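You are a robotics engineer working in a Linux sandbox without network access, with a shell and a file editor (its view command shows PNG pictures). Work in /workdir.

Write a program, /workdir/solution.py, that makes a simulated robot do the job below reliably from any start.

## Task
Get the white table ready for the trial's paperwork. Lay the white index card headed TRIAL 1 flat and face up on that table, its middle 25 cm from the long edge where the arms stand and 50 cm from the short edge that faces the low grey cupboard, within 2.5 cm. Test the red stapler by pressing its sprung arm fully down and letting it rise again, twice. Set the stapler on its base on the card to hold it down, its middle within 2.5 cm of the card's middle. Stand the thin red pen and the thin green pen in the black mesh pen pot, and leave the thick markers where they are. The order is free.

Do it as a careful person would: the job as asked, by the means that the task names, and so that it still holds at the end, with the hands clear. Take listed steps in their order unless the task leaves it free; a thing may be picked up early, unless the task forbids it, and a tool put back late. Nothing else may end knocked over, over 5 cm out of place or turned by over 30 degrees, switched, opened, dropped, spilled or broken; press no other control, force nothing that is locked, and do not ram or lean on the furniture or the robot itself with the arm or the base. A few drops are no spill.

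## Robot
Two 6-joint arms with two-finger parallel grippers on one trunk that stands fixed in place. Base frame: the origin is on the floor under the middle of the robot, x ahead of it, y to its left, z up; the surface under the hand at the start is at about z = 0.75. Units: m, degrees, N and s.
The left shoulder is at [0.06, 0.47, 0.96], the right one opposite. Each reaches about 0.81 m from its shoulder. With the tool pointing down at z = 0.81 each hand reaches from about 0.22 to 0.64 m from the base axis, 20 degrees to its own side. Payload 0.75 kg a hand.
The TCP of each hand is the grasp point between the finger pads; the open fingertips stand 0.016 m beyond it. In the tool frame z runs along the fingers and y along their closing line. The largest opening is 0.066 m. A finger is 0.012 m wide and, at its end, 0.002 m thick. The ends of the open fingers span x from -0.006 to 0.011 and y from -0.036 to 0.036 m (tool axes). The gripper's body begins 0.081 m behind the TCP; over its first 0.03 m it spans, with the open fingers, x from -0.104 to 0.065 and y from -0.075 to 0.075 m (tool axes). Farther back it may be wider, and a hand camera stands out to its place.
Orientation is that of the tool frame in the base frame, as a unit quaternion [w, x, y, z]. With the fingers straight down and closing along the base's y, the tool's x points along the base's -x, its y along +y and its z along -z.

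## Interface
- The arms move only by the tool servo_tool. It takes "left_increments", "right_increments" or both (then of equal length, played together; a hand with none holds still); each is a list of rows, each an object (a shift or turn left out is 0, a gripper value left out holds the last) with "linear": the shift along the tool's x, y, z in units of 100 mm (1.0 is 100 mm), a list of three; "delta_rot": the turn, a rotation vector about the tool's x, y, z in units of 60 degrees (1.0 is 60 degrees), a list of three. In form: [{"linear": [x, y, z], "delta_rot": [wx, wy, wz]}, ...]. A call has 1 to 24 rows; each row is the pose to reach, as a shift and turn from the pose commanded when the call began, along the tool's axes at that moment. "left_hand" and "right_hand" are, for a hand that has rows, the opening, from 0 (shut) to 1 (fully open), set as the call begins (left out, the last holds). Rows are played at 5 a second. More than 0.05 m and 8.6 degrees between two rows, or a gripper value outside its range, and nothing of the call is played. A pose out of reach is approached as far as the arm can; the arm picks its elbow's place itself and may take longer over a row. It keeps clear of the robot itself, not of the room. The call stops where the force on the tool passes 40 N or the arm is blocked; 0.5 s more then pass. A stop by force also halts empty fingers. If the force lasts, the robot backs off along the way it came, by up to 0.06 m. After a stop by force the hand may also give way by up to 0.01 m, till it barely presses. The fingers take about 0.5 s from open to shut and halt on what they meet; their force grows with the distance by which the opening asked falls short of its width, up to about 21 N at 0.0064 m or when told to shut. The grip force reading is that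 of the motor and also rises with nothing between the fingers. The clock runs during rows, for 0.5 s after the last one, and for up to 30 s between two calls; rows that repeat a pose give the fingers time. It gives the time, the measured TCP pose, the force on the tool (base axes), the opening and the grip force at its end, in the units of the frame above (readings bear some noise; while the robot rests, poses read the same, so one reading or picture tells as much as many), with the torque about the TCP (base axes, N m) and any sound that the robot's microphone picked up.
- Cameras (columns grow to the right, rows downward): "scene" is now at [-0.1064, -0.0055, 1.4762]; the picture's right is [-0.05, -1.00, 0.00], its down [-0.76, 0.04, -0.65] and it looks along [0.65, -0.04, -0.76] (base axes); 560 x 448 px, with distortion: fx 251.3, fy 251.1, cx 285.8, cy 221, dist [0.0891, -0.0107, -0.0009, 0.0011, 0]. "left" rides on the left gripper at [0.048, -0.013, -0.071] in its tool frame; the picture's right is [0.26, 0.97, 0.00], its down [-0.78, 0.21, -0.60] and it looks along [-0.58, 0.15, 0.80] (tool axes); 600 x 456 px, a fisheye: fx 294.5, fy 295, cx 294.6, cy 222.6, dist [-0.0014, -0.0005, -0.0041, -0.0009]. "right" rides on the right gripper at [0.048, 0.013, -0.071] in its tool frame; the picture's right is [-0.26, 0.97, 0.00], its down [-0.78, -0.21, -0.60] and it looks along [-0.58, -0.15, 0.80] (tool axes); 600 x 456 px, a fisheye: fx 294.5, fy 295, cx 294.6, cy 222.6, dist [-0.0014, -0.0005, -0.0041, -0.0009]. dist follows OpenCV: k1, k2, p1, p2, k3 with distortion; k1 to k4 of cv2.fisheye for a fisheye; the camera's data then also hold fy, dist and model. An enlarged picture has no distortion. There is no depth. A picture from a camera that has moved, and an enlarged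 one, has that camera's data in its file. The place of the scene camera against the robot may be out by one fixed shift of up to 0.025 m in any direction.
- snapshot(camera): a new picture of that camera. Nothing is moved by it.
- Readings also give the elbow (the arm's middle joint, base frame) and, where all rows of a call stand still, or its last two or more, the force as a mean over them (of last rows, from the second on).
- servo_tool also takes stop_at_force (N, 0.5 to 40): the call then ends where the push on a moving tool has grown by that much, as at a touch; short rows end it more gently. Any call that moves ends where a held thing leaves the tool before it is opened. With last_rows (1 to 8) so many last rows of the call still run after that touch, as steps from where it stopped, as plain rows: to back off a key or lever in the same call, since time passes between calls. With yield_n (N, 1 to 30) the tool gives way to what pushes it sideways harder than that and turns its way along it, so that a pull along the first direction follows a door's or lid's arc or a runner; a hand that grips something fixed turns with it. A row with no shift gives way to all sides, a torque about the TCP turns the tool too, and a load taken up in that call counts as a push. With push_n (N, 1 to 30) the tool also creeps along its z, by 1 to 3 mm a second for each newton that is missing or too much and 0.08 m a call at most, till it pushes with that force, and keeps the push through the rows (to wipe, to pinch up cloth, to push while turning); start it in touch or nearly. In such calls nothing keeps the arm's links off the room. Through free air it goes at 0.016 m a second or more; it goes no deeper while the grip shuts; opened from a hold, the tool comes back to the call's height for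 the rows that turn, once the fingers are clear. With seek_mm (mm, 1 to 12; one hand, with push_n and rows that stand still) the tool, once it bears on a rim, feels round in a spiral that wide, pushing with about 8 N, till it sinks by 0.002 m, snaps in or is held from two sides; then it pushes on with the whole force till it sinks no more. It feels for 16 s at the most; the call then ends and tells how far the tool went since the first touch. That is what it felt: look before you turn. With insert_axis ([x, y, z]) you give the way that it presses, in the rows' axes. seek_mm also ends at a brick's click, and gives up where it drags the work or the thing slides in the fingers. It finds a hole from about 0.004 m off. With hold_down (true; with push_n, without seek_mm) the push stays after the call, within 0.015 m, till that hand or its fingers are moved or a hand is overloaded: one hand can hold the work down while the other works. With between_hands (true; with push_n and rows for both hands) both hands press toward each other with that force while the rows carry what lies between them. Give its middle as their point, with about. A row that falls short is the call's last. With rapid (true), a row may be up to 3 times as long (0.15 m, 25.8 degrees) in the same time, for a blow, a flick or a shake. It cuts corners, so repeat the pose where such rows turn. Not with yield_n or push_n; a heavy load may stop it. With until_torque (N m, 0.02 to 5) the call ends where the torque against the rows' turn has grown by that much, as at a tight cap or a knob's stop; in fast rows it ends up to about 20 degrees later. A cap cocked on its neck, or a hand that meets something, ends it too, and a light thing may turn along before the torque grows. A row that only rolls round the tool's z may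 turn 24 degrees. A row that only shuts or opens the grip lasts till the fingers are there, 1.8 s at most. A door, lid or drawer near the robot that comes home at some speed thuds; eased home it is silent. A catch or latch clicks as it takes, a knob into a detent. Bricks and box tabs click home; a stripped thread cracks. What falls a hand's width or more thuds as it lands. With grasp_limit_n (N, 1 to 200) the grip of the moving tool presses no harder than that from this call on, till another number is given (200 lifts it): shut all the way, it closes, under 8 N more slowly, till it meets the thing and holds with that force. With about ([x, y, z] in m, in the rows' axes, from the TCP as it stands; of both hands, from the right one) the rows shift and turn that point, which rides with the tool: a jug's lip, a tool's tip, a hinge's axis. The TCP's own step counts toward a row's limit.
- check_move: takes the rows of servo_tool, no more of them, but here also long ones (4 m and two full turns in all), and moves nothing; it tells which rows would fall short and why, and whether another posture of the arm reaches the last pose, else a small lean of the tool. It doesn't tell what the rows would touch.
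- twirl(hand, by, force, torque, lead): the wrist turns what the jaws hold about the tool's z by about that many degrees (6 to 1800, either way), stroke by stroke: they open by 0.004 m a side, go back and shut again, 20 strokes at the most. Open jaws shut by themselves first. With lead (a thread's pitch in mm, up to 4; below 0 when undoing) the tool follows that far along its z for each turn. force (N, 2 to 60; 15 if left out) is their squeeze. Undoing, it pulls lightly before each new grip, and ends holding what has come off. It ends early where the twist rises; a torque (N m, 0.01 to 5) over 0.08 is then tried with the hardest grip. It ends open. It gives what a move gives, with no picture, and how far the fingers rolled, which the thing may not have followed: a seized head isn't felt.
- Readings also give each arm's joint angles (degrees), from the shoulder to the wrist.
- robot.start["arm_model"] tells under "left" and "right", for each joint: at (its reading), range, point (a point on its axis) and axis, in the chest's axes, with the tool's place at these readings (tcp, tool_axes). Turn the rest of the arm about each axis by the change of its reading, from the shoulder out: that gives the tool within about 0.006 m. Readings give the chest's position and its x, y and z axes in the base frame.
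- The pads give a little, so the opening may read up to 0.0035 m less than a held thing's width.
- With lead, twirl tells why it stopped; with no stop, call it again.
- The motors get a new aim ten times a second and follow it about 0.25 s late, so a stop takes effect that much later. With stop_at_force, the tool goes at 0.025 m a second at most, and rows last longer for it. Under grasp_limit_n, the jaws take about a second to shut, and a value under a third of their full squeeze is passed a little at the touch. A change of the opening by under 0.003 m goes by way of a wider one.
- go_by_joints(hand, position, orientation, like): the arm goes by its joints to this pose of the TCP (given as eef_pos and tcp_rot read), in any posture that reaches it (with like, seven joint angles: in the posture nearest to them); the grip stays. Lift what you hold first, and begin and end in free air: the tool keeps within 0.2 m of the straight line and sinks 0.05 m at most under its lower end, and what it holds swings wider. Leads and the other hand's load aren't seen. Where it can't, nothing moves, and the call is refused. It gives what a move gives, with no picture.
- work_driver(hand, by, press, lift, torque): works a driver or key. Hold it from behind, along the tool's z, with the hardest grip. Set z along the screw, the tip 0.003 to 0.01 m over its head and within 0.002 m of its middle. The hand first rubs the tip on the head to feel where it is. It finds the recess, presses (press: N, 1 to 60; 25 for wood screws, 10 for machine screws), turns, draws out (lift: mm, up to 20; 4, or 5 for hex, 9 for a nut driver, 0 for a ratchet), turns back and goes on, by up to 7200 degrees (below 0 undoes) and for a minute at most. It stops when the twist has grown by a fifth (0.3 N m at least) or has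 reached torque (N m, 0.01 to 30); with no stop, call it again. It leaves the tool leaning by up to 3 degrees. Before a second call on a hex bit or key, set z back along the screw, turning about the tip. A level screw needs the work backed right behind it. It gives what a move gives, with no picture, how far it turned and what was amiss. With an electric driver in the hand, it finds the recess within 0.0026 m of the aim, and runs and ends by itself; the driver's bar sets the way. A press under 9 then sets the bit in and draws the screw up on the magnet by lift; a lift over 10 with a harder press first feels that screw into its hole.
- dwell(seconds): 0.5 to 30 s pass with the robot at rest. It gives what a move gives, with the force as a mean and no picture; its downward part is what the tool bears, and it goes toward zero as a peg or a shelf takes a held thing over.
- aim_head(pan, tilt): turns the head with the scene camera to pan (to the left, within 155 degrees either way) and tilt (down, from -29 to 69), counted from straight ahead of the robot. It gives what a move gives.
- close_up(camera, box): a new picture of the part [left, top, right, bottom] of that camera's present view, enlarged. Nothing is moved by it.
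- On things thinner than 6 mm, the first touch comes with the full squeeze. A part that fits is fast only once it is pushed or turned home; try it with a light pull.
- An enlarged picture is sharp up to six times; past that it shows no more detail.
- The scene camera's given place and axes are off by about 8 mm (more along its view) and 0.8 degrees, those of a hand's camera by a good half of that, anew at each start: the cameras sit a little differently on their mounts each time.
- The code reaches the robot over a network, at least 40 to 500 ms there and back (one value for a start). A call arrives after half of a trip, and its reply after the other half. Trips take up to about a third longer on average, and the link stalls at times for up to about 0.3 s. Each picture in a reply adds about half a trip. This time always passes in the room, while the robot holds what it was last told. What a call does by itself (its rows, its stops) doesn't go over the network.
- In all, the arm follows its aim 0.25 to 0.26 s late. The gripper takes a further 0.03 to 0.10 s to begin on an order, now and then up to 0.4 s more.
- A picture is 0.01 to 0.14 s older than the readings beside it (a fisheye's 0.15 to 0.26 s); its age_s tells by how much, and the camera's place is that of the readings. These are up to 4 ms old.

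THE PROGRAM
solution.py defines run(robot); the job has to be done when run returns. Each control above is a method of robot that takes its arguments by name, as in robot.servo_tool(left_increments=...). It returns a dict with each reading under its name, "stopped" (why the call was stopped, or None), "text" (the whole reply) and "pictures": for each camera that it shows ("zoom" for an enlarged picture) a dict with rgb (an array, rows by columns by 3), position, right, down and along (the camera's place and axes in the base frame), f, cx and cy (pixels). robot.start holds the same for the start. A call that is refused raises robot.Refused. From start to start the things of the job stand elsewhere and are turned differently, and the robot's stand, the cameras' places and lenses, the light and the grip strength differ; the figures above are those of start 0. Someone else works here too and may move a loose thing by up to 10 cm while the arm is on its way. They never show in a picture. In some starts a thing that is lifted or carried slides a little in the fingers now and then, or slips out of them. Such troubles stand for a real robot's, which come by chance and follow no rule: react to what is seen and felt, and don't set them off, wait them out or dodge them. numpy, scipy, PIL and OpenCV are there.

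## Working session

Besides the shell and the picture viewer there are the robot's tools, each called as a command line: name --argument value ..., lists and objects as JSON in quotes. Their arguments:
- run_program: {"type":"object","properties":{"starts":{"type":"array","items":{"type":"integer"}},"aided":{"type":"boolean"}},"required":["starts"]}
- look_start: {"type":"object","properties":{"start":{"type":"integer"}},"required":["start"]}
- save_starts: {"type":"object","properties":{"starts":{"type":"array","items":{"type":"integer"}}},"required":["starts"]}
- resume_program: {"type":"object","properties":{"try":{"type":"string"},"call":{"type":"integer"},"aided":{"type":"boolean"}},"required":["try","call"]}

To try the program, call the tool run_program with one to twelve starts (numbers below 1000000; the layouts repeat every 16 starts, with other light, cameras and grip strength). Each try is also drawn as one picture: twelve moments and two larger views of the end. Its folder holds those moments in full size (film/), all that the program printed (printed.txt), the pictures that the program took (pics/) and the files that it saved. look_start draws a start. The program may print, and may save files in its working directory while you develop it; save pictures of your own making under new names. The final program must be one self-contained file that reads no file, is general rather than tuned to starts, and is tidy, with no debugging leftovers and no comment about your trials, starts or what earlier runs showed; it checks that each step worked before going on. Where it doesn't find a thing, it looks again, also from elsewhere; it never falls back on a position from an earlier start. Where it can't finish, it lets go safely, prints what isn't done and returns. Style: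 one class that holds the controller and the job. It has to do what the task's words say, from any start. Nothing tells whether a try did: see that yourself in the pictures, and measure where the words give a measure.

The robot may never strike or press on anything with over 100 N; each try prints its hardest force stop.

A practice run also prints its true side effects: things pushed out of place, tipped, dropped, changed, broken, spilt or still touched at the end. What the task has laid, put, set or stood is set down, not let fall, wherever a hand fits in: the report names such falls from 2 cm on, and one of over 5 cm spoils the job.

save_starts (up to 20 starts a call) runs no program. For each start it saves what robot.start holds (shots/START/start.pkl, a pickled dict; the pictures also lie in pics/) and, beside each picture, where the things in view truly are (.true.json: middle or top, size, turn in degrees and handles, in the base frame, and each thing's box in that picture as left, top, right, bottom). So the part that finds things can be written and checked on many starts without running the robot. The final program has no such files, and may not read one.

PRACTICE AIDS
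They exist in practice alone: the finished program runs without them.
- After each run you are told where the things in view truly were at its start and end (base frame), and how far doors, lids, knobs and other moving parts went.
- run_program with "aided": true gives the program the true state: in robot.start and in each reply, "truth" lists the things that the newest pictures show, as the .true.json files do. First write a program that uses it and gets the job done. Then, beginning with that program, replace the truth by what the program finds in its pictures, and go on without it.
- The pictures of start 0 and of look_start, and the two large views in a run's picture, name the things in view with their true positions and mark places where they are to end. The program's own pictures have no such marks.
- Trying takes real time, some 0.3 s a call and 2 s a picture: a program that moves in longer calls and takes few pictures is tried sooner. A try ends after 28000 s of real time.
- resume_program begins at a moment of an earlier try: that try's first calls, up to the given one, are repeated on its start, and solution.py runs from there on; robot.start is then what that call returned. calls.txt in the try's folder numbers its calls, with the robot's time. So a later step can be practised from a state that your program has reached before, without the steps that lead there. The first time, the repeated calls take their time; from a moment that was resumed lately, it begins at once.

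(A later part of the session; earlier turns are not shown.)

View /workdir/dev/a.png

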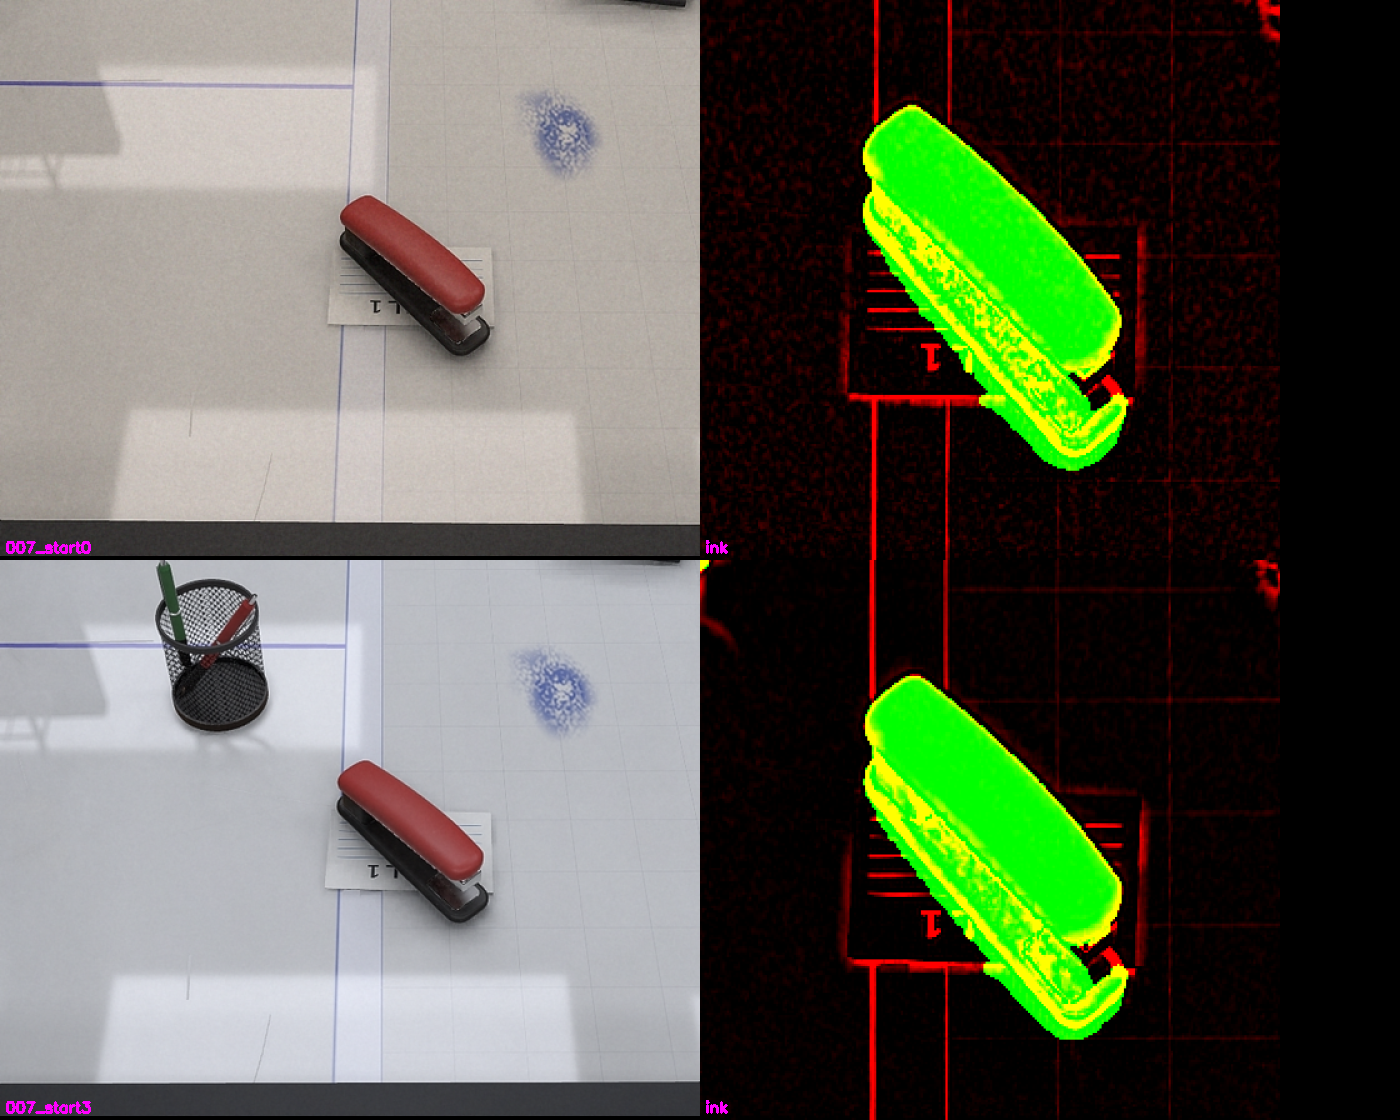

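```bash
cd /workdir && ls && wc -l src/* dev/*.py && cat build.sh && cat src/a_head.py
```

```text
build.sh
dev
pics
runs
shots
solution.py
src
start0
   238 src/a_head.py
   143 src/b_arm.py
   293 src/c_see.py
   173 src/d_cal.py
   123 src/e_plan.py
   262 src/f_job.py
    34 dev/base.py
    37 dev/cam.py
    81 dev/debug.py
    29 dev/e1.py
    30 dev/e2.py
    47 dev/e3.py
    35 dev/e4.py
    18 dev/kin.py
    26 dev/lib.py
    15 dev/mont.py
    37 dev/off.py
    18 dev/t1.py
    11 dev/t10.py
    28 dev/t11.py
    42 dev/t12.py
     9 dev/t13.py
     9 dev/t14.py
    12 dev/t2.py
    17 dev/t3.py
    18 dev/t4.py
    51 dev/t5.py
    16 dev/t6.py
     7 dev/t7.py
    42 dev/t8.py
    29 dev/t9.py
    13 dev/tr.py
    10 dev/v.py
  1953 total
#!/bin/sh
cd /workdir; cat src/a_head.py src/b_arm.py src/c_see.py src/d_cal.py src/e_plan.py src/f_job.py > solution.py
[ "$1" = final ] || cat dev/debug.py >> solution.py
python3 -c "import ast;ast.parse(open('solution.py').read())" && wc -l solution.py
"""Gets the white table ready: pens into the pot, card to its place, stapler tested and set on it.

The head camera is first calibrated against the fingertips. Its pictures are laid onto the table
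plane as a chart, in which the things and the free room are found. The job is a loop that looks,
does the next step that is still missing and looks again. Lengths are in m, angles in degrees.
"""
from itertools import product
from types import SimpleNamespace as Record

import cv2
import numpy as np
from scipy.ndimage import map_coordinates
from scipy.optimize import least_squares
from scipy.spatial.transform import Rotation

UP = np.array([0.0, 0.0, 1.0])

# The robot.
HANDS = ("left", "right")
SIDE = {"left": 1.0, "right": -1.0}
SHOULDER = {hand: np.array([0.06, 0.47 * SIDE[hand], 0.96]) for hand in HANDS}
UPPER_ARM = np.array([0.0596, 0.0, 0.3])
FOREARM, WRIST_TO_TCP, WRIST_REACH = 0.3, 0.1997, 0.586
JOINT_RANGE = np.array([[-100, -70, 15, -160, -97, -168], [120, 66, 168, 160, 120, 168]])
PARKED = np.array([0.0, -35.0, 105.0, 0.0, 100.0, 0.0])
LEANING_FORWARD = np.array([35.0, 15.0, 65.0, 0.0, 100.0, 35.0])
REACHING_DOWN = np.array([40.0, 45.0, 75.0, 0.0, 60.0, 40.0])
POINTING_DOWN = np.diag([-1.0, 1.0, -1.0])
FULL_OPENING = 0.066
FINGERTIP = np.array([0.005, 0.0, 0.016])  # middle of the tip's edge, tool frame
TIP_CORNER = np.array([0.010, 0.0, 0.014])  # its end on the side of the hand camera, as pictures show it
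HAND_CAMERA = np.array([0.048, 0.0, -0.071])
DECK_X, DECK_Z = 0.19, 0.80  # front edge and top of the plate that the arms stand on
SHOWING_POSES = (  # x, y, way and amount of lean in which the left hand shows its tips to the head
    (0.25, 0.30, -90, 55), (0.48, 0.28, -60, 80), (0.42, 0.20, -120, 30), (0.48, 0.28, 0, 0), (0.25, 0.10, 180, 45),
    (0.46, 0.02, -70, 55), (0.26, 0.02, -60, 80), (0.28, 0.14, 10, 85), (0.25, 0.30, 150, 30))

# The job.
TABLE_Z, CLUTTER_Z, TRAVEL_Z = 0.75, 0.88, 0.96
FREE_DEPTH = 0.50  # the hands keep within this distance of the long edge
FROM_LONG_EDGE, FROM_SHORT_EDGE = 0.25, 0.50
NAMES = {"red": "red pen", "green": "green pen", "pot": "pen pot", "stapler": "stapler", "card": "card"}
PEN_COLOURS = ("red", "green")
PEN_LENGTH, PEN_RADIUS = 0.142, 0.005
PEN_BARREL, PEN_SLEEVE = (-0.0625, 0.019), (0.019, 0.052)  # along the pen, from its middle
POT_RADIUS, POT_HEIGHT, POT_FLOOR = 0.040, 0.098, 0.005
POT_WITH_PENS = np.array([(radius * np.cos(angle), radius * np.sin(angle), z) for angle in np.arange(12) * np.pi / 6
                          for radius, z in ((0.045, 0.0), (0.065, 0.12), (0.045, 0.15))])
CARD_SIZE = (0.076, 0.127)
CARD_RULES = 0.0256 - 0.0084 * np.arange(5)  # ruled lines, from the middle away from the heading
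STAPLER_ARM, STAPLER_BASE = (  # corners of their outlines, with x toward the hinge
    np.array([(x, side * y, z) for x, y, z in corners for side in (-1, 1)]) / 1000
    for corners in (((-67, 9.5, 46), (-60, 16, 47), (-40, 9, 56), (-22, 18.5, 49), (67.5, 15, 31.5), (65, 14, 44)),
                    ((-75, 10, 2), (-66, 19, 2), (70, 18, 2))))
STAPLER_THUMB, STAPLER_STROKE = np.array([-0.040, 0.0, 0.056]), 0.016
PEN_GRIP = 0.043  # from the pen's middle toward the end that stays on top

# The charts.
CELL = 0.001
WORK_AREA = (0.12, 0.86, -0.56, 0.76)  # x from, x to, y from, y to


def turn(axis, degrees):
    return Rotation.from_rotvec(np.radians(degrees) * np.asarray(axis, float)).as_matrix()


def about_y(degrees):
    c, s = np.cos(np.radians(degrees)), np.sin(np.radians(degrees))
    return np.array([[c, 0, s], [0, 1, 0], [-s, 0, c]])


def about_z(degrees):
    c, s = np.cos(np.radians(degrees)), np.sin(np.radians(degrees))
    return np.array([[c, -s, 0], [s, c, 0], [0, 0, 1]])


def heading(degrees):
    return about_z(degrees)[:, 0]


def bearing(vector):
    return np.degrees(np.arctan2(vector[1], vector[0]))


def wrapped(degrees):
    return (degrees + 180) % 360 - 180


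def apart(a, b):
    """Level distance between points."""
    return np.linalg.norm((np.asarray(a) - b)[..., :2], axis=-1)


def at_height(point, z):
    return np.array([point[0], point[1], z])


def grid(xs, ys, zs):
    return np.array(list(product(xs, ys, zs)), float)


def placed(thing, points):
    """Points in a thing's own frame, given in the base frame."""
    return thing.at + np.asarray(points) @ about_z(thing.yaw).T


def tool_axes(yaw, pitch=0.0, roll=0.0):
    """Fingers down with the hand camera looking toward yaw; pitch swings the tips that way."""
    return about_z(yaw) @ turn([1, 0, 0], roll) @ about_y(-pitch) @ POINTING_DOWN


def between(start, end, step, degrees=7.0):
    """Poses along the straight way after start, up to end."""
    shift = end[0] - start[0]
    swing = Rotation.from_matrix(start[1].T @ end[1]).as_rotvec(degrees=True)
    count = int(max(np.linalg.norm(shift) / step, np.linalg.norm(swing) / degrees)) + 1
    return [(start[0] + share * shift, start[1] @ turn(swing, share)) for share in np.arange(1, count + 1) / count]


def shifted(pose, shift):
    return pose[0] + shift, pose[1]


def tips_at(spot, axes):
    """The tool pose that puts the fingertips on a spot."""
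    return spot - axes @ FINGERTIP, axes


def tips_of(pose):
    return pose[0] + pose[1] @ FINGERTIP


def wrist_of(hand, pose):
    return pose[0] - WRIST_TO_TCP * pose[1][:, 2] - SHOULDER[hand]


def pose_of(hand, joints):
    swing, lift, bend, roll, pitch, spin = joints
    upper = about_z(-SIDE[hand] * swing) @ about_y(lift)
    fore = upper @ about_y(bend)
    axes = fore @ about_z(-SIDE[hand] * roll) @ about_y(pitch) @ about_z(-SIDE[hand] * spin)
    return SHOULDER[hand] + upper @ UPPER_ARM + FOREARM * fore[:, 2] + WRIST_TO_TCP * axes[:, 2], axes


def postures(hand, pose):
    """The joint angles for a pose, with the wrist either way round."""
    wrist, upper = wrist_of(hand, pose), np.linalg.norm(UPPER_ARM)
    reach = np.clip(np.linalg.norm(wrist), 0.05, upper + FOREARM - 1e-6)
    crank, slope = bearing(UPPER_ARM[[2, 0]]), bearing([wrist[2], np.hypot(*wrist[:2])])
    bend = crank + np.degrees(np.arccos((reach ** 2 - upper ** 2 - FOREARM ** 2) / (2 * upper * FOREARM)))
    lift = slope - crank - np.degrees(np.arccos((reach ** 2 + upper ** 2 - FOREARM ** 2) / (2 * upper * reach)))
    rest = (about_z(bearing(wrist)) @ about_y(lift + bend)).T @ pose[1]
    roll, spin = bearing(rest[:, 2]), bearing([-rest[2, 0], rest[2, 1]])
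    pitch = np.degrees(np.arccos(np.clip(rest[2, 2], -1, 1)))
    both = [[bearing(wrist), lift, bend, roll, pitch, spin], [bearing(wrist), lift, bend, roll + 180, -pitch, spin + 180]]
    return wrapped(np.array(both) * [-SIDE[hand], 1, 1, -SIDE[hand], 1, -SIDE[hand]])


def nearest_posture(hand, pose, joints):
    return min(postures(hand, pose), key=lambda posture: abs(wrapped(posture - joints)).sum())


def true_pose(hand, read, joints, error):
    """A read pose, put right for the arm's six joint offsets and the shift of its base."""
    plain, corrected = pose_of(hand, joints), pose_of(hand, joints + error[:6])
    return read[0] + corrected[0] - plain[0] + error[6:], corrected[1] @ plain[1].T @ read[1]


def project(view, points):
    """Pixels at which a view shows points of the base frame."""
    x, y, z = np.moveaxis((np.asarray(points) - view.eye) @ view.axes, -1, 0)
    k = view.dist
    if view.fisheye:
        radius = np.hypot(x, y) + 1e-9
        angle = np.minimum(np.arctan2(radius, z), 1.5)
        scale = angle * np.polyval([k[3], k[2], k[1], k[0], 1], angle ** 2) / radius
        u, v = x * scale, y * scale
    else:
        x, y = x / np.maximum(z, 1e-3), y / np.maximum(z, 1e-3)
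        r2 = np.minimum(x * x + y * y, 5)
        scale = np.polyval([k[4], k[1], k[0], 1], r2)
        u = x * scale + 2 * k[2] * x * y + k[3] * (r2 + 2 * x * x)
        v = y * scale + 2 * k[3] * x * y + k[2] * (r2 + 2 * y * y)
    return np.stack([u, v], -1) * view.focal + view.centre


def morph(mask, operation, cells):
    kernel = cv2.getStructuringElement(cv2.MORPH_ELLIPSE, (cells, cells))
    return cv2.morphologyEx(mask.astype(np.uint8), operation, kernel) > 0


def blurred(layer, cells):
    return cv2.GaussianBlur(layer.astype(np.float32), (0, 0), cells)


def cells_of(chart, points):
    """Where points appear in a chart: along the line of sight, down on the table."""
    rays = np.asarray(points) - chart.eye
    ground = chart.eye[:2] + rays[..., :2] * (chart.eye[2] - TABLE_Z) / np.maximum(-rays[..., 2:], 1e-3)
    return (ground - chart.origin) / CELL


def points_of(chart, cells, z):
    """The points at height z that appear in these cells."""
    ground = chart.origin + np.asarray(cells) * CELL
    level = chart.eye[:2] + (ground - chart.eye[:2]) * (chart.eye[2] - z) / (chart.eye[2] - TABLE_Z)
    return np.concatenate([level, np.full(level.shape[:-1] + (1,), z)], -1)


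def sample(chart, layer, points):
    where = np.moveaxis(cells_of(chart, points), -1, 0)
    return map_coordinates(layer, where, output=np.float32, order=1)


def blobs(mask, least, most):
    """The cells of each patch whose area lies within the bounds."""
    count, labels, stats, _ = cv2.connectedComponentsWithStats(mask.astype(np.uint8))
    return [np.argwhere(labels == i) for i in range(1, count) if least <= stats[i, 4] <= most]


def main_axis(points):
    middle = points.mean(0)
    return middle, np.linalg.svd(points - middle, full_matrices=False)[2][0]


def climb(score, start, steps):
    """Pattern search for the highest score near start."""
    best, top = np.array(start, float), score(start)
    for scale in (4, 2, 1):
        moves = np.vstack([np.diag(steps), -np.diag(steps)]) * scale
        for _ in range(25):
            scores = [score(best + move) for move in moves]
            if max(scores) <= top:
                break
            best, top = best + moves[np.argmax(scores)], max(scores)
    return best, top
```

```bash
cd /workdir && cat src/b_arm.py
```

```text
class TableSetter:
    """The controller and the job. A pose is a pair of the TCP's place and the tool's axes."""

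    def __init__(self, robot):
        self.robot = robot
        self.reading = robot.start
        self.overview = None
        self.camera_error = {camera: np.zeros(6) for camera in ("scene", *HANDS)}
        self.arm_error = {hand: np.zeros(9) for hand in HANDS}
        self.lag = {hand: np.zeros((2, 3)) for hand in HANDS}
        self.command = {hand: self.read_pose(hand) for hand in HANDS}
        self.goal = None
        self.far_x = np.inf
        self.table = None
        self.things = {}
        self.doubted = {}
        self.held = None
        self.put_in = set()
        self.standing = {}
        self.presses = 0

    # ------------------------------------------------------------------ the arms

    def read_pose(self, hand):
        axes = Rotation.from_quat(np.roll(self.reading[f"{hand}_tcp_rot"], -1)).as_matrix()
        return np.array(self.reading[f"{hand}_eef_pos"]), axes

    def read_joints(self, hand):
        return np.delete(self.reading[f"{hand}_joint angles"], 2)

    def pose(self, hand):
        return true_pose(hand, self.read_pose(hand), self.read_joints(hand), self.arm_error[hand])

    def joints(self, hand):
        return self.read_joints(hand) + self.arm_error[hand][:6]

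    def tips(self, hand):
        return tips_of(self.pose(hand))

    def opening(self, hand):
        return self.reading[f"{hand}_grip_width"]

    def upward_force(self, hand):
        return self.reading[f"{hand}_wrist_force"][2]

    def trail(self, hand):
        """How far the tool stays above its command; this grows as it presses down on something."""
        return self.read_pose(hand)[0][2] - self.command[hand][0][2]

    def play(self, hand, commands, opening=None):
        path = [self.command[hand]]
        for command in commands:
            path += between(path[-1], command, 0.045, 8.0)
        for first in range(1, len(path), 24):
            (place, axes), batch = path[first - 1], path[first:first + 24]
            order = {f"{hand}_increments": [
                {"linear": (axes.T @ (pose[0] - place) / 0.1).tolist(),
                 "delta_rot": (Rotation.from_matrix(axes.T @ pose[1]).as_rotvec(degrees=True) / 60).tolist()}
                for pose in batch]}
            if opening is not None:
                order[f"{hand}_hand"] = min(opening / FULL_OPENING, 1.0)
            self.reading = self.robot.servo_tool(**order)
            self.arrived(hand, batch[-1])

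    def arrived(self, hand, command):
        stopped = self.reading["stopped"]
        self.command[hand] = self.read_pose(hand) if stopped else command
        if stopped:
            raise RuntimeError(stopped)

    def grip(self, hand, opening):
        self.play(hand, [self.command[hand]] * 4, opening)

    def nudge(self, hand, shift):
        """Shifts the command as it stands, so that a touch keeps its pressure."""
        path = between(self.command[hand], shifted(self.command[hand], shift), 0.01)
        self.play(hand, path + path[-1:])

    def move(self, hand, poses, step=0.02, opening=None):
        """Goes straight through the poses, leading each big joint by what friction holds it back."""
        path, error = [self.pose(hand)], self.arm_error[hand]
        for pose in poses:
            path += between(path[-1], pose, step)
        reached, ordered = (postures(hand, pose)[0, :3] for pose in (self.read_pose(hand), self.command[hand]))
        joints, ways, commands = self.read_joints(hand), np.zeros(3), []
        for pose in path[1:]:
            joints = nearest_posture(hand, shifted(pose, -error[6:]), joints) - error[:6]
            for j in np.flatnonzero(abs(joints[:3] - reached) > 0.15):
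                ways[j], reached[j] = np.sign(joints[j] - reached[j]), joints[j]
                ordered[j] = joints[j] - self.lag[hand][int(ways[j] > 0), j]
            commands.append(pose_of(hand, np.r_[ordered, joints[3:]]))
        self.play(hand, commands[:1] + commands + commands[-1:], opening)
        self.learn_lag(hand, ways)

    def learn_lag(self, hand, ways):
        lag = (postures(hand, self.read_pose(hand)) - postures(hand, self.command[hand]))[0]
        for j in np.flatnonzero(ways):
            self.lag[hand][int(ways[j] > 0), j] = np.clip(lag[j], -1.5, 4.5)

    def swing(self, hand, joints):
        """Goes through free air to a posture."""
        start, end = self.read_joints(hand), joints - self.arm_error[hand][:6]
        place, axes = pose_of(hand, end)
        try:
            self.reading = self.robot.go_by_joints(
                hand=hand, position=place.tolist(), like=np.insert(end, 2, 0.0).tolist(),
                orientation=np.roll(Rotation.from_matrix(axes).as_quat(), 1).tolist())
            self.arrived(hand, (place, axes))
        except self.robot.Refused:
            count = int(abs(end - start).max() / 4) + 2
            self.play(hand, [pose_of(hand, posture) for posture in np.linspace(start, end, count)[1:]])
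        self.learn_lag(hand, (np.sign(end - start) * (abs(end - start) > 5))[:3])

    def soft_step(self, hand):
        """A step that changes a touch by a few newtons; the arm is stiffer near its shoulder."""
        return np.clip(0.012 * apart(self.tips(hand), SHOULDER[hand]) ** 2, 0.0012, 0.003)

    def feel_down(self, hand, lowest, firmness=1):
        """Lowers the fingertips in small steps; tells whether they came to rest above lowest."""
        step, history = self.soft_step(hand), []
        for _ in range(60):
            self.nudge(hand, -step * UP)
            height, force = self.tips(hand)[2], self.upward_force(hand)
            if len(history) >= firmness:
                height_before, force_before = history[-firmness]
                if height_before - height < 0.35 * step * firmness and force > force_before + 2 * firmness:
                    return True
            if force > 15 + 5 * firmness:
                return True
            if height < lowest:
                break
            history.append((height, force))
        return False

    def ease_off(self, hand):
        """Takes the pressure off a touch without leaving it."""
        step, height = self.soft_step(hand), self.tips(hand)[2]
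        for _ in range(12):
            if self.upward_force(hand) < -3 or self.tips(hand)[2] > height + 0.0005:
                break
            self.nudge(hand, step * UP)
```

```bash
cd /workdir && cat src/c_see.py
```

```text
    # ------------------------------------------------------------------ pictures and charts

    def view(self, picture, camera):
        """A picture with the table scaled to white, and its camera as calibrated."""
        rgb = picture["rgb"].astype(np.float32)
        pixels = rgb[::3, ::3].reshape(-1, 3)
        paleness = pixels.min(1)
        white = np.median(pixels[paleness >= 0.68 * np.percentile(paleness, 95)], axis=0)
        axes = np.array([picture["right"], picture["down"], picture["along"]], float).T
        error = self.camera_error[camera]
        shift = error[:3] if camera == "scene" else axes @ error[:3]
        return Record(rgb=rgb / np.maximum(white, 1), eye=picture["position"] + shift,
                      axes=axes @ Rotation.from_rotvec(error[3:]).as_matrix(),
                      focal=np.array([picture["f"], picture.get("fy", picture["f"])]),
                      centre=np.array([picture["cx"], picture["cy"]]),
                      dist=picture.get("dist", np.zeros(5)), fisheye=picture.get("model") == "fisheye")

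    def snapshot(self, camera):
        return self.robot.snapshot(camera=camera)["pictures"][camera]

    def aim_head(self, pan, tilt):
        self.reading = self.robot.aim_head(pan=pan, tilt=tilt)
        self.overview = self.snapshot("scene")

    def zoom(self, points):
        """An enlarged picture from the head that holds these points."""
        pixels = project(self.view(self.overview, "scene"), points)
        size = np.array(self.overview["rgb"].shape[1::-1]) - 1
        low = np.clip(pixels.min(0), 0, size - 40)
        high = np.clip(pixels.max(0), low + 40, size)
        return self.robot.close_up(camera="scene", box=[*low.tolist(), *high.tolist()])["pictures"]["zoom"]

    def zoom_area(self, area):
        return self.zoom(grid(area[:2], area[2:], [TABLE_Z]))

    def chart(self, pictures, camera, area):
        """Lays pictures from one eye onto the table plane and sorts the cells by colour."""
        xs, ys = np.meshgrid(np.arange(*area[:2], CELL), np.arange(*area[2:], CELL), indexing="ij")
        plane = np.stack([xs, ys, np.full_like(xs, TABLE_Z)], -1)
        rgb, seen = np.zeros(plane.shape, np.float32), np.zeros(xs.shape, bool)
        for picture in pictures:
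            view = self.view(picture, camera)
            pixels = project(view, plane).astype(np.float32)
            inside = ((pixels > 1) & (pixels < np.array(view.rgb.shape[1::-1]) - 2)).all(-1)
            smooth = blurred(view.rgb, 0.8) if view.fisheye else view.rgb
            rgb[inside] = cv2.remap(smooth, pixels, None, cv2.INTER_LINEAR)[inside]
            seen |= inside
        r, g, b = np.moveaxis(blurred(rgb, 0.7), -1, 0)
        red = (r > 1.5 * np.maximum(g, b)) & (r > g + 0.12) & (g < 1.3 * b + 0.04)
        green = (g > 1.2 * np.maximum(r, b)) & (g > r + 0.08)
        dark = seen & (np.maximum(np.maximum(r, g), b) < 0.55) & ~red & ~green
        filled = np.minimum(np.minimum(r, g), b) < 0.6
        paper = cv2.morphologyEx(blurred(rgb[..., 0], 0.8), cv2.MORPH_CLOSE, np.ones((7, 7), np.uint8))
        return Record(eye=view.eye, origin=np.array(area[::2]), seen=seen, dark=dark, filled=filled,
                      colour={"red": red, "green": green}, ink=1 - rgb[..., 0] / np.maximum(paper, 0.05),
                      solid=morph(filled, cv2.MORPH_OPEN, 7) & seen,
                      hidden=morph(dark | ~seen, cv2.MORPH_OPEN, 19))

    def hand_chart(self, hand, middle, span=0.2):
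        area = (middle[0] - span, middle[0] + span, middle[1] - span, middle[1] + span)
        return self.chart([self.snapshot(hand)], hand, area)

    # ------------------------------------------------------------------ finding things

    @staticmethod
    def best_of(candidates, least_score):
        good = [thing for thing in candidates if thing.score >= least_score]
        return max(good, key=lambda thing: thing.score, default=None)

    def find_pen(self, chart, colour):
        """A thin pen lying on the table: a coloured barrel, then a black sleeve toward its point."""
        paint, pot, found = chart.colour[colour], self.things.get("pot"), []
        if colour in self.put_in and pot is not None:
            paint = paint & ~self.outline(cells_of(chart, pot.at + POT_WITH_PENS), paint.shape)
        along = np.arange(-0.085, 0.085, CELL)
        barrel = (along > PEN_BARREL[0]) & (along < PEN_BARREL[1])
        sleeve = (along > PEN_SLEEVE[0]) & (along < PEN_SLEEVE[1])
        for cells in blobs(morph(paint, cv2.MORPH_CLOSE, 9), 150, 2000):
            points = points_of(chart, cells, TABLE_Z + PEN_RADIUS)
            middle, axis = main_axis(points)
            if np.std((points - middle) @ np.cross(UP, axis)) > 0.006:
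                continue
            body = points_of(chart, np.argwhere((paint | chart.dark) & ~chart.hidden), middle[2])
            for _ in range(2):
                near = (abs((body - middle) @ np.cross(UP, axis)) < 0.010) & (apart(body, middle) < 0.09)
                if near.sum() > 100:
                    middle, axis = main_axis(body[near])
            for way in (axis, -axis):
                line = middle + np.arange(-0.15, 0.15, CELL)[:, None] * way
                strip = line + np.array([-0.003, 0, 0.003])[:, None, None] * np.cross(UP, way)
                painted = sample(chart, paint, strip).max(0)
                black = sample(chart, chart.dark & ~chart.hidden, line) * (1 - painted)
                bare = sample(chart, ~chart.filled, line)
                fit = (np.correlate(painted, 2.0 * barrel - 1) + np.correlate(black, 1.0 * sleeve)
                       - np.correlate(bare, 1.0 * (barrel | sleeve)))
                best = int(np.median(np.flatnonzero(fit > fit.max() - 1)))
                found.append(Record(at=at_height(line[best + len(along) // 2], TABLE_Z), yaw=bearing(way),
                                    score=fit.max() / np.sum(barrel | sleeve)))
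        return self.best_of(found, 0.5)

    @staticmethod
    def paint_of(view, colour):
        """How surely each pixel has a pen's colour, also in the shade of the mesh."""
        r, g, b = np.moveaxis(blurred(view.rgb, 2), -1, 0)
        excess = (r - np.maximum(g, b)) / 2.5 if colour == "red" else g - np.maximum(r, b)
        return np.clip((excess / (r + g + b + 0.2) - 0.02) / 0.025, 0, 1)

    @staticmethod
    def along_pens(view, layer, ends, ways, reaches, aside=0.0):
        """A layer's mean over a stretch of each of many pens, given by their upper ends and directions."""
        across = np.cross(ways, ends - view.eye)
        starts = ends + aside * across / np.linalg.norm(across, axis=1, keepdims=True)
        pixels = project(view, starts[:, None] + np.linspace(*reaches, 14)[:, None] * ways[:, None])
        return map_coordinates(layer, [pixels[..., 1], pixels[..., 0]], order=1).mean(1)

    def find_standing_pen(self, view, colour, pot):
        """A pen with its foot on the pot's floor that leans on the rim, either end up."""
        paint, inner = self.paint_of(view, colour), POT_RADIUS - PEN_RADIUS - 0.002
        feet = [radius * heading(yaw) + POT_FLOOR * UP for radius in (0.008, 0.02, inner) for yaw in range(0, 360, 15)]
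        rims = [radius * heading(yaw) + POT_HEIGHT * UP for radius in (0.02, inner) for yaw in range(0, 360, 6)]
        feet, rims = np.swapaxes(pot.at + np.array(list(product(feet, rims))), 0, 1)
        ups = (rims - feet) / np.linalg.norm(rims - feet, axis=1, keepdims=True)
        middles, found = feet + ups * PEN_LENGTH / 2, []
        shown = np.linalg.norm(np.cross(ups, pot.at - view.eye), axis=1) / np.linalg.norm(pot.at - view.eye)
        for ways in (ups, -ups):
            fit = np.mean([self.along_pens(view, paint, middles, ways, PEN_BARREL, aside) for aside in (-0.003, 0, 0.003)], 0)
            best = np.argmax(shown * (fit - 0.35))
            found.append(Record(line=np.linspace(feet[best], 2 * middles[best] - feet[best], 20), score=fit[best]))
        return self.best_of(found, 0.4)

    def find_hanging_pen(self, colour, grip, foot, point_down):
        """Where the foot of the pen in the fingers is, given where it should be."""
        view = self.view(self.zoom(np.vstack([grip, foot])[:, None].repeat(2, 1).reshape(-1, 3)
                                   + np.tile([[0.07, 0.09, 0], [-0.07, -0.09, 0]], (2, 1))), "scene")
        paint, dark = self.paint_of(view, colour), blurred(view.rgb.max(-1) < 0.45, 2)
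        down = (foot - grip) / np.linalg.norm(foot - grip)
        aside, ahead = heading(bearing(grip - view.eye) + 90), heading(bearing(grip - view.eye))
        errors = np.array(list(product(np.arange(-0.006, 0.007, 0.003), np.arange(-0.021, 0.022, 0.003),
                                       np.arange(-0.45, 0.46, 0.025), np.arange(-0.4, 0.41, 0.05))))
        downs = down + errors[:, 2:] @ [aside, ahead]
        downs /= np.linalg.norm(downs, axis=1, keepdims=True)
        middles = grip + errors[:, :1] * aside + (PEN_GRIP + errors[:, 1:2]) * downs
        ways, lower_end = (downs, PEN_SLEEVE[1]) if point_down else (-downs, -PEN_BARREL[0])
        fit = (self.along_pens(view, paint, middles, ways, PEN_BARREL)
               + 0.5 * self.along_pens(view, dark * (1 - paint), middles, ways, PEN_SLEEVE)
               - 0.2 * self.along_pens(view, np.maximum(dark, paint), middles, downs, (lower_end, lower_end + 0.014)))
        best = np.argmax(fit - 0.01 * np.sum((errors / [0.003, 0.006, 0.12, 0.08]) ** 2, axis=1))
        self.hang = fit[best], errors[best], middles[best], downs[best]
        return middles[best] + downs[best] * PEN_LENGTH / 2 if fit[best] > 0.8 else None

    def find_pot(self, chart):
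        """A dark round floor with a dark ring straight above it and a mouth that lets light through."""
        dark = blurred(chart.dark, 1.0)
        circle = np.array([heading(angle) for angle in range(0, 360, 8)])

        def likeness(place):
            foot = at_height(place, TABLE_Z)
            near = circle @ (chart.eye - foot) > 0

            def ring(radius, height):
                return sample(chart, dark, foot + circle * radius + height * UP)
            rim = ring(POT_RADIUS - 0.002, POT_HEIGHT - 0.002)
            floor = ring(POT_RADIUS - 0.005, POT_FLOOR).mean() - ring(POT_RADIUS + 0.005, 0)[near].mean()
            beside_rim = ring(POT_RADIUS + 0.005, POT_HEIGHT) + ring(POT_RADIUS - 0.012, POT_HEIGHT)
            return (floor + 2 * rim.mean() - beside_rim[~near].mean()) / 3

        found = []
        for cells in blobs(morph(morph(chart.dark, cv2.MORPH_CLOSE, 3), cv2.MORPH_ERODE, 55), 20, 6000):
            guesses = points_of(chart, cells[::max(1, len(cells) // 150)], TABLE_Z + POT_FLOOR)
            place, score = climb(likeness, max(guesses, key=likeness)[:2], [0.0007, 0.0007])
            found.append(Record(at=at_height(place, TABLE_Z), yaw=0.0, score=score))
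        return self.best_of(found, 0.55)

    def find_stapler(self, chart):
        """Fits the outlines of the red arm and the black base of a stapler that stands upright."""
        found = []
        for cells in blobs(morph(chart.colour["red"], cv2.MORPH_OPEN, 19), 1500, 20000):
            low = np.maximum(cells.min(0) - 90, 0)
            window = tuple(slice(a, b) for a, b in zip(low, cells.max(0) + 90))
            red, dark, bare = chart.colour["red"][window], chart.dark[window], ~chart.filled[window]
            own = np.zeros_like(red)
            own[tuple((cells - low).T)] = True

            def likeness(pose):
                guess = Record(at=at_height(pose, TABLE_Z), yaw=pose[2])
                arm, base = (self.outline(cells_of(chart, placed(guess, part)) - low, red.shape)
                             for part in (STAPLER_ARM, STAPLER_BASE))
                base &= ~arm
                misses = np.sum(arm & ~red) + np.sum(own & ~arm) + np.sum(base & bare)
                return 1 - (misses + 0.3 * np.sum(base & ~dark)) / max(arm.sum(), 1)

            middle, axis = main_axis(points_of(chart, cells, TABLE_Z + STAPLER_ARM[:, 2].mean()))
            for yaw in (bearing(axis), bearing(-axis)):
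                pose, score = climb(likeness, [*middle[:2], yaw], [0.0007, 0.0007, 0.7])
                found.append(Record(at=at_height(pose, TABLE_Z), yaw=pose[2], score=score))
        return self.best_of(found, 0.65)

    @staticmethod
    def outline(cells, shape):
        mask = np.zeros(shape, np.uint8)
        hull = cv2.convexHull(np.round(np.clip(cells[:, ::-1], -4000, 4000) * 16).astype(np.int32))
        return cv2.fillConvexPoly(mask, hull, 1, shift=4) > 0

    def find_card(self, chart):
        """The card by its five ruled lines and its heading; a part of it may be covered."""
        open_view = ~morph(chart.solid | ~chart.seen, cv2.MORPH_DILATE, 5)
        ink = np.clip(chart.ink, -0.12, 0.12) / 0.12 * open_view
        across = np.arange(-0.066, 0.0661, 0.003)
        rows = np.r_[CARD_RULES, CARD_RULES[0] + 0.0084]
        lines = grid(rows, across, [0.002])
        ruled = (lines[:, 0] < CARD_RULES[0] + 0.001) & (abs(lines[:, 1]) < 0.0555)
        title = grid(np.arange(-0.025, -0.016, 0.002), np.arange(-0.03, 0.031, 0.002), [0.002])
        gap = np.array([0.003, 0, 0])
        soft, bold = blurred(ink, 0.7), blurred((chart.ink > 0.35) & open_view, 2)

        def likeness(pose):
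            card = Record(at=at_height(pose, TABLE_Z), yaw=pose[2])
            on, before, after = sample(chart, soft, placed(card, [lines, lines - gap, lines + gap]))
            ridge = np.clip((on - np.maximum(before, after)) / 0.2, 0, 1)
            shown = sample(chart, open_view, placed(card, lines))
            rules = np.sum((ridge - 0.4 * shown)[ruled]) - 0.4 * np.sum(ridge[~ruled])
            spots = placed(card, title)
            lettered = np.mean(np.minimum(5 * sample(chart, bold, spots), 1) - 0.5 * sample(chart, open_view, spots))
            return rules / (0.6 * ruled.sum()) + 0.4 * lettered

        known, found = self.things.get("card"), []
        guesses = [] if known is None else [[*known.at[:2], known.yaw]]
        shifts = grid(0.0084 * np.arange(-4, 5) - CARD_RULES[2], np.arange(-0.048, 0.049, 0.008), [0])
        for (middle, yaw), end in product(self.ruled_patches(chart, ink), (0, 180)):
            nearby = [[*(middle + about_z(yaw + end) @ shift)[:2], yaw + end] for shift in shifts]
            guesses += sorted(nearby, key=likeness)[-3:]
        for guess in guesses:
            pose, score = climb(likeness, guess, [0.0004, 0.0004, 0.4])
            found.append(Record(at=at_height(pose, TABLE_Z), yaw=wrapped(pose[2]), score=score))
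        return self.best_of(found, 0.2)

    @staticmethod
    def ruled_patches(chart, ink):
        """The places and directions that look most like lines at the card's spacing."""
        xs, ys = np.mgrid[-24:25, -24:25].astype(np.float32)
        strength, direction = np.zeros_like(ink), np.zeros(ink.shape)
        for yaw in range(0, 180, 4):
            c, s = heading(yaw)[:2]
            ridge = (1 - ((c * xs + s * ys) / 1.3) ** 2) * np.exp(-((c * xs + s * ys) / 1.3) ** 2 / 2)
            lined = cv2.filter2D(ink, -1, ridge * (np.hypot(xs, ys) < 18))
            to_next_line = np.array([[1, 0, -8.4 * s], [0, 1, -8.4 * c]])
            lined = np.minimum(lined, cv2.warpAffine(lined, to_next_line, ink.shape[::-1]))
            direction[lined > strength] = yaw
            strength = np.maximum(strength, lined)
        patches = []
        for _ in range(5):
            cell = np.unravel_index(strength.argmax(), strength.shape)
            patches.append((points_of(chart, cell, TABLE_Z + 0.002), direction[cell]))
            cv2.circle(strength, (int(cell[1]), int(cell[0])), 45, 0, -1)
        return patches

    @staticmethod
    def find_edge(chart, inward, span):
        """The straight edge at which the white top begins, going along chart axis inward."""
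        white = np.moveaxis(morph(~chart.filled, cv2.MORPH_OPEN, 5), inward, 1)
        dark = np.moveaxis(chart.filled & chart.seen, inward, 1)
        scans = np.arange(*np.round((np.array(span) - chart.origin[1 - inward]) / CELL).astype(int), 3)
        first = white[scans].argmax(1)
        cells = np.c_[scans, first - 0.5][(first > 3) & dark[scans, first - 3]]
        if len(cells) < 40:
            return None
        points = points_of(chart, cells if inward else cells[:, ::-1], TABLE_Z)
        fits = []
        for a, b in product(points[:len(points) // 2:4], points[len(points) // 2::4]):
            fits.append(abs(np.cross(points - a, b - a)[:, 2]) < 0.0015 * apart(a, b))
        straight = max(fits, key=np.sum)
        if straight.sum() < 40:
            return None
        middle, axis = main_axis(points[straight])
        return Record(at=middle, yaw=bearing(axis * np.sign(axis[1 - inward])))

    def find_shut_tips(self, view, place, axes):
        """The pixel of the point of the shut fingers in a picture from the head."""
        dark = (view.rgb.max(-1) < 0.55).astype(np.float32)
        wedge = TIP_CORNER + np.array([[0, 0, 0], [0.004, 0.014, -0.028], [0.004, -0.014, -0.028]])
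        tip, *roots = project(view, place + wedge @ axes.T)
        back = np.mean(roots, 0) - tip
        size = int(0.8 * np.linalg.norm(back))
        shape = self.outline((np.array([tip, *roots]) - tip + size)[:, ::-1], (2 * size + 1,) * 2)
        misfit = cv2.matchTemplate(dark, shape.astype(np.float32), cv2.TM_SQDIFF) / shape.sum()
        least, _, corner, _ = cv2.minMaxLoc(misfit)
        pixels = np.argwhere(dark > 0)[:, ::-1]
        pixels = pixels[apart(pixels, np.add(corner, size)) < 0.35 * size]
        if least > 0.6 or len(pixels) == 0:
            return None
        depth = pixels @ back / np.linalg.norm(back)
        return pixels[depth < depth.min() + 1].mean(0)
```

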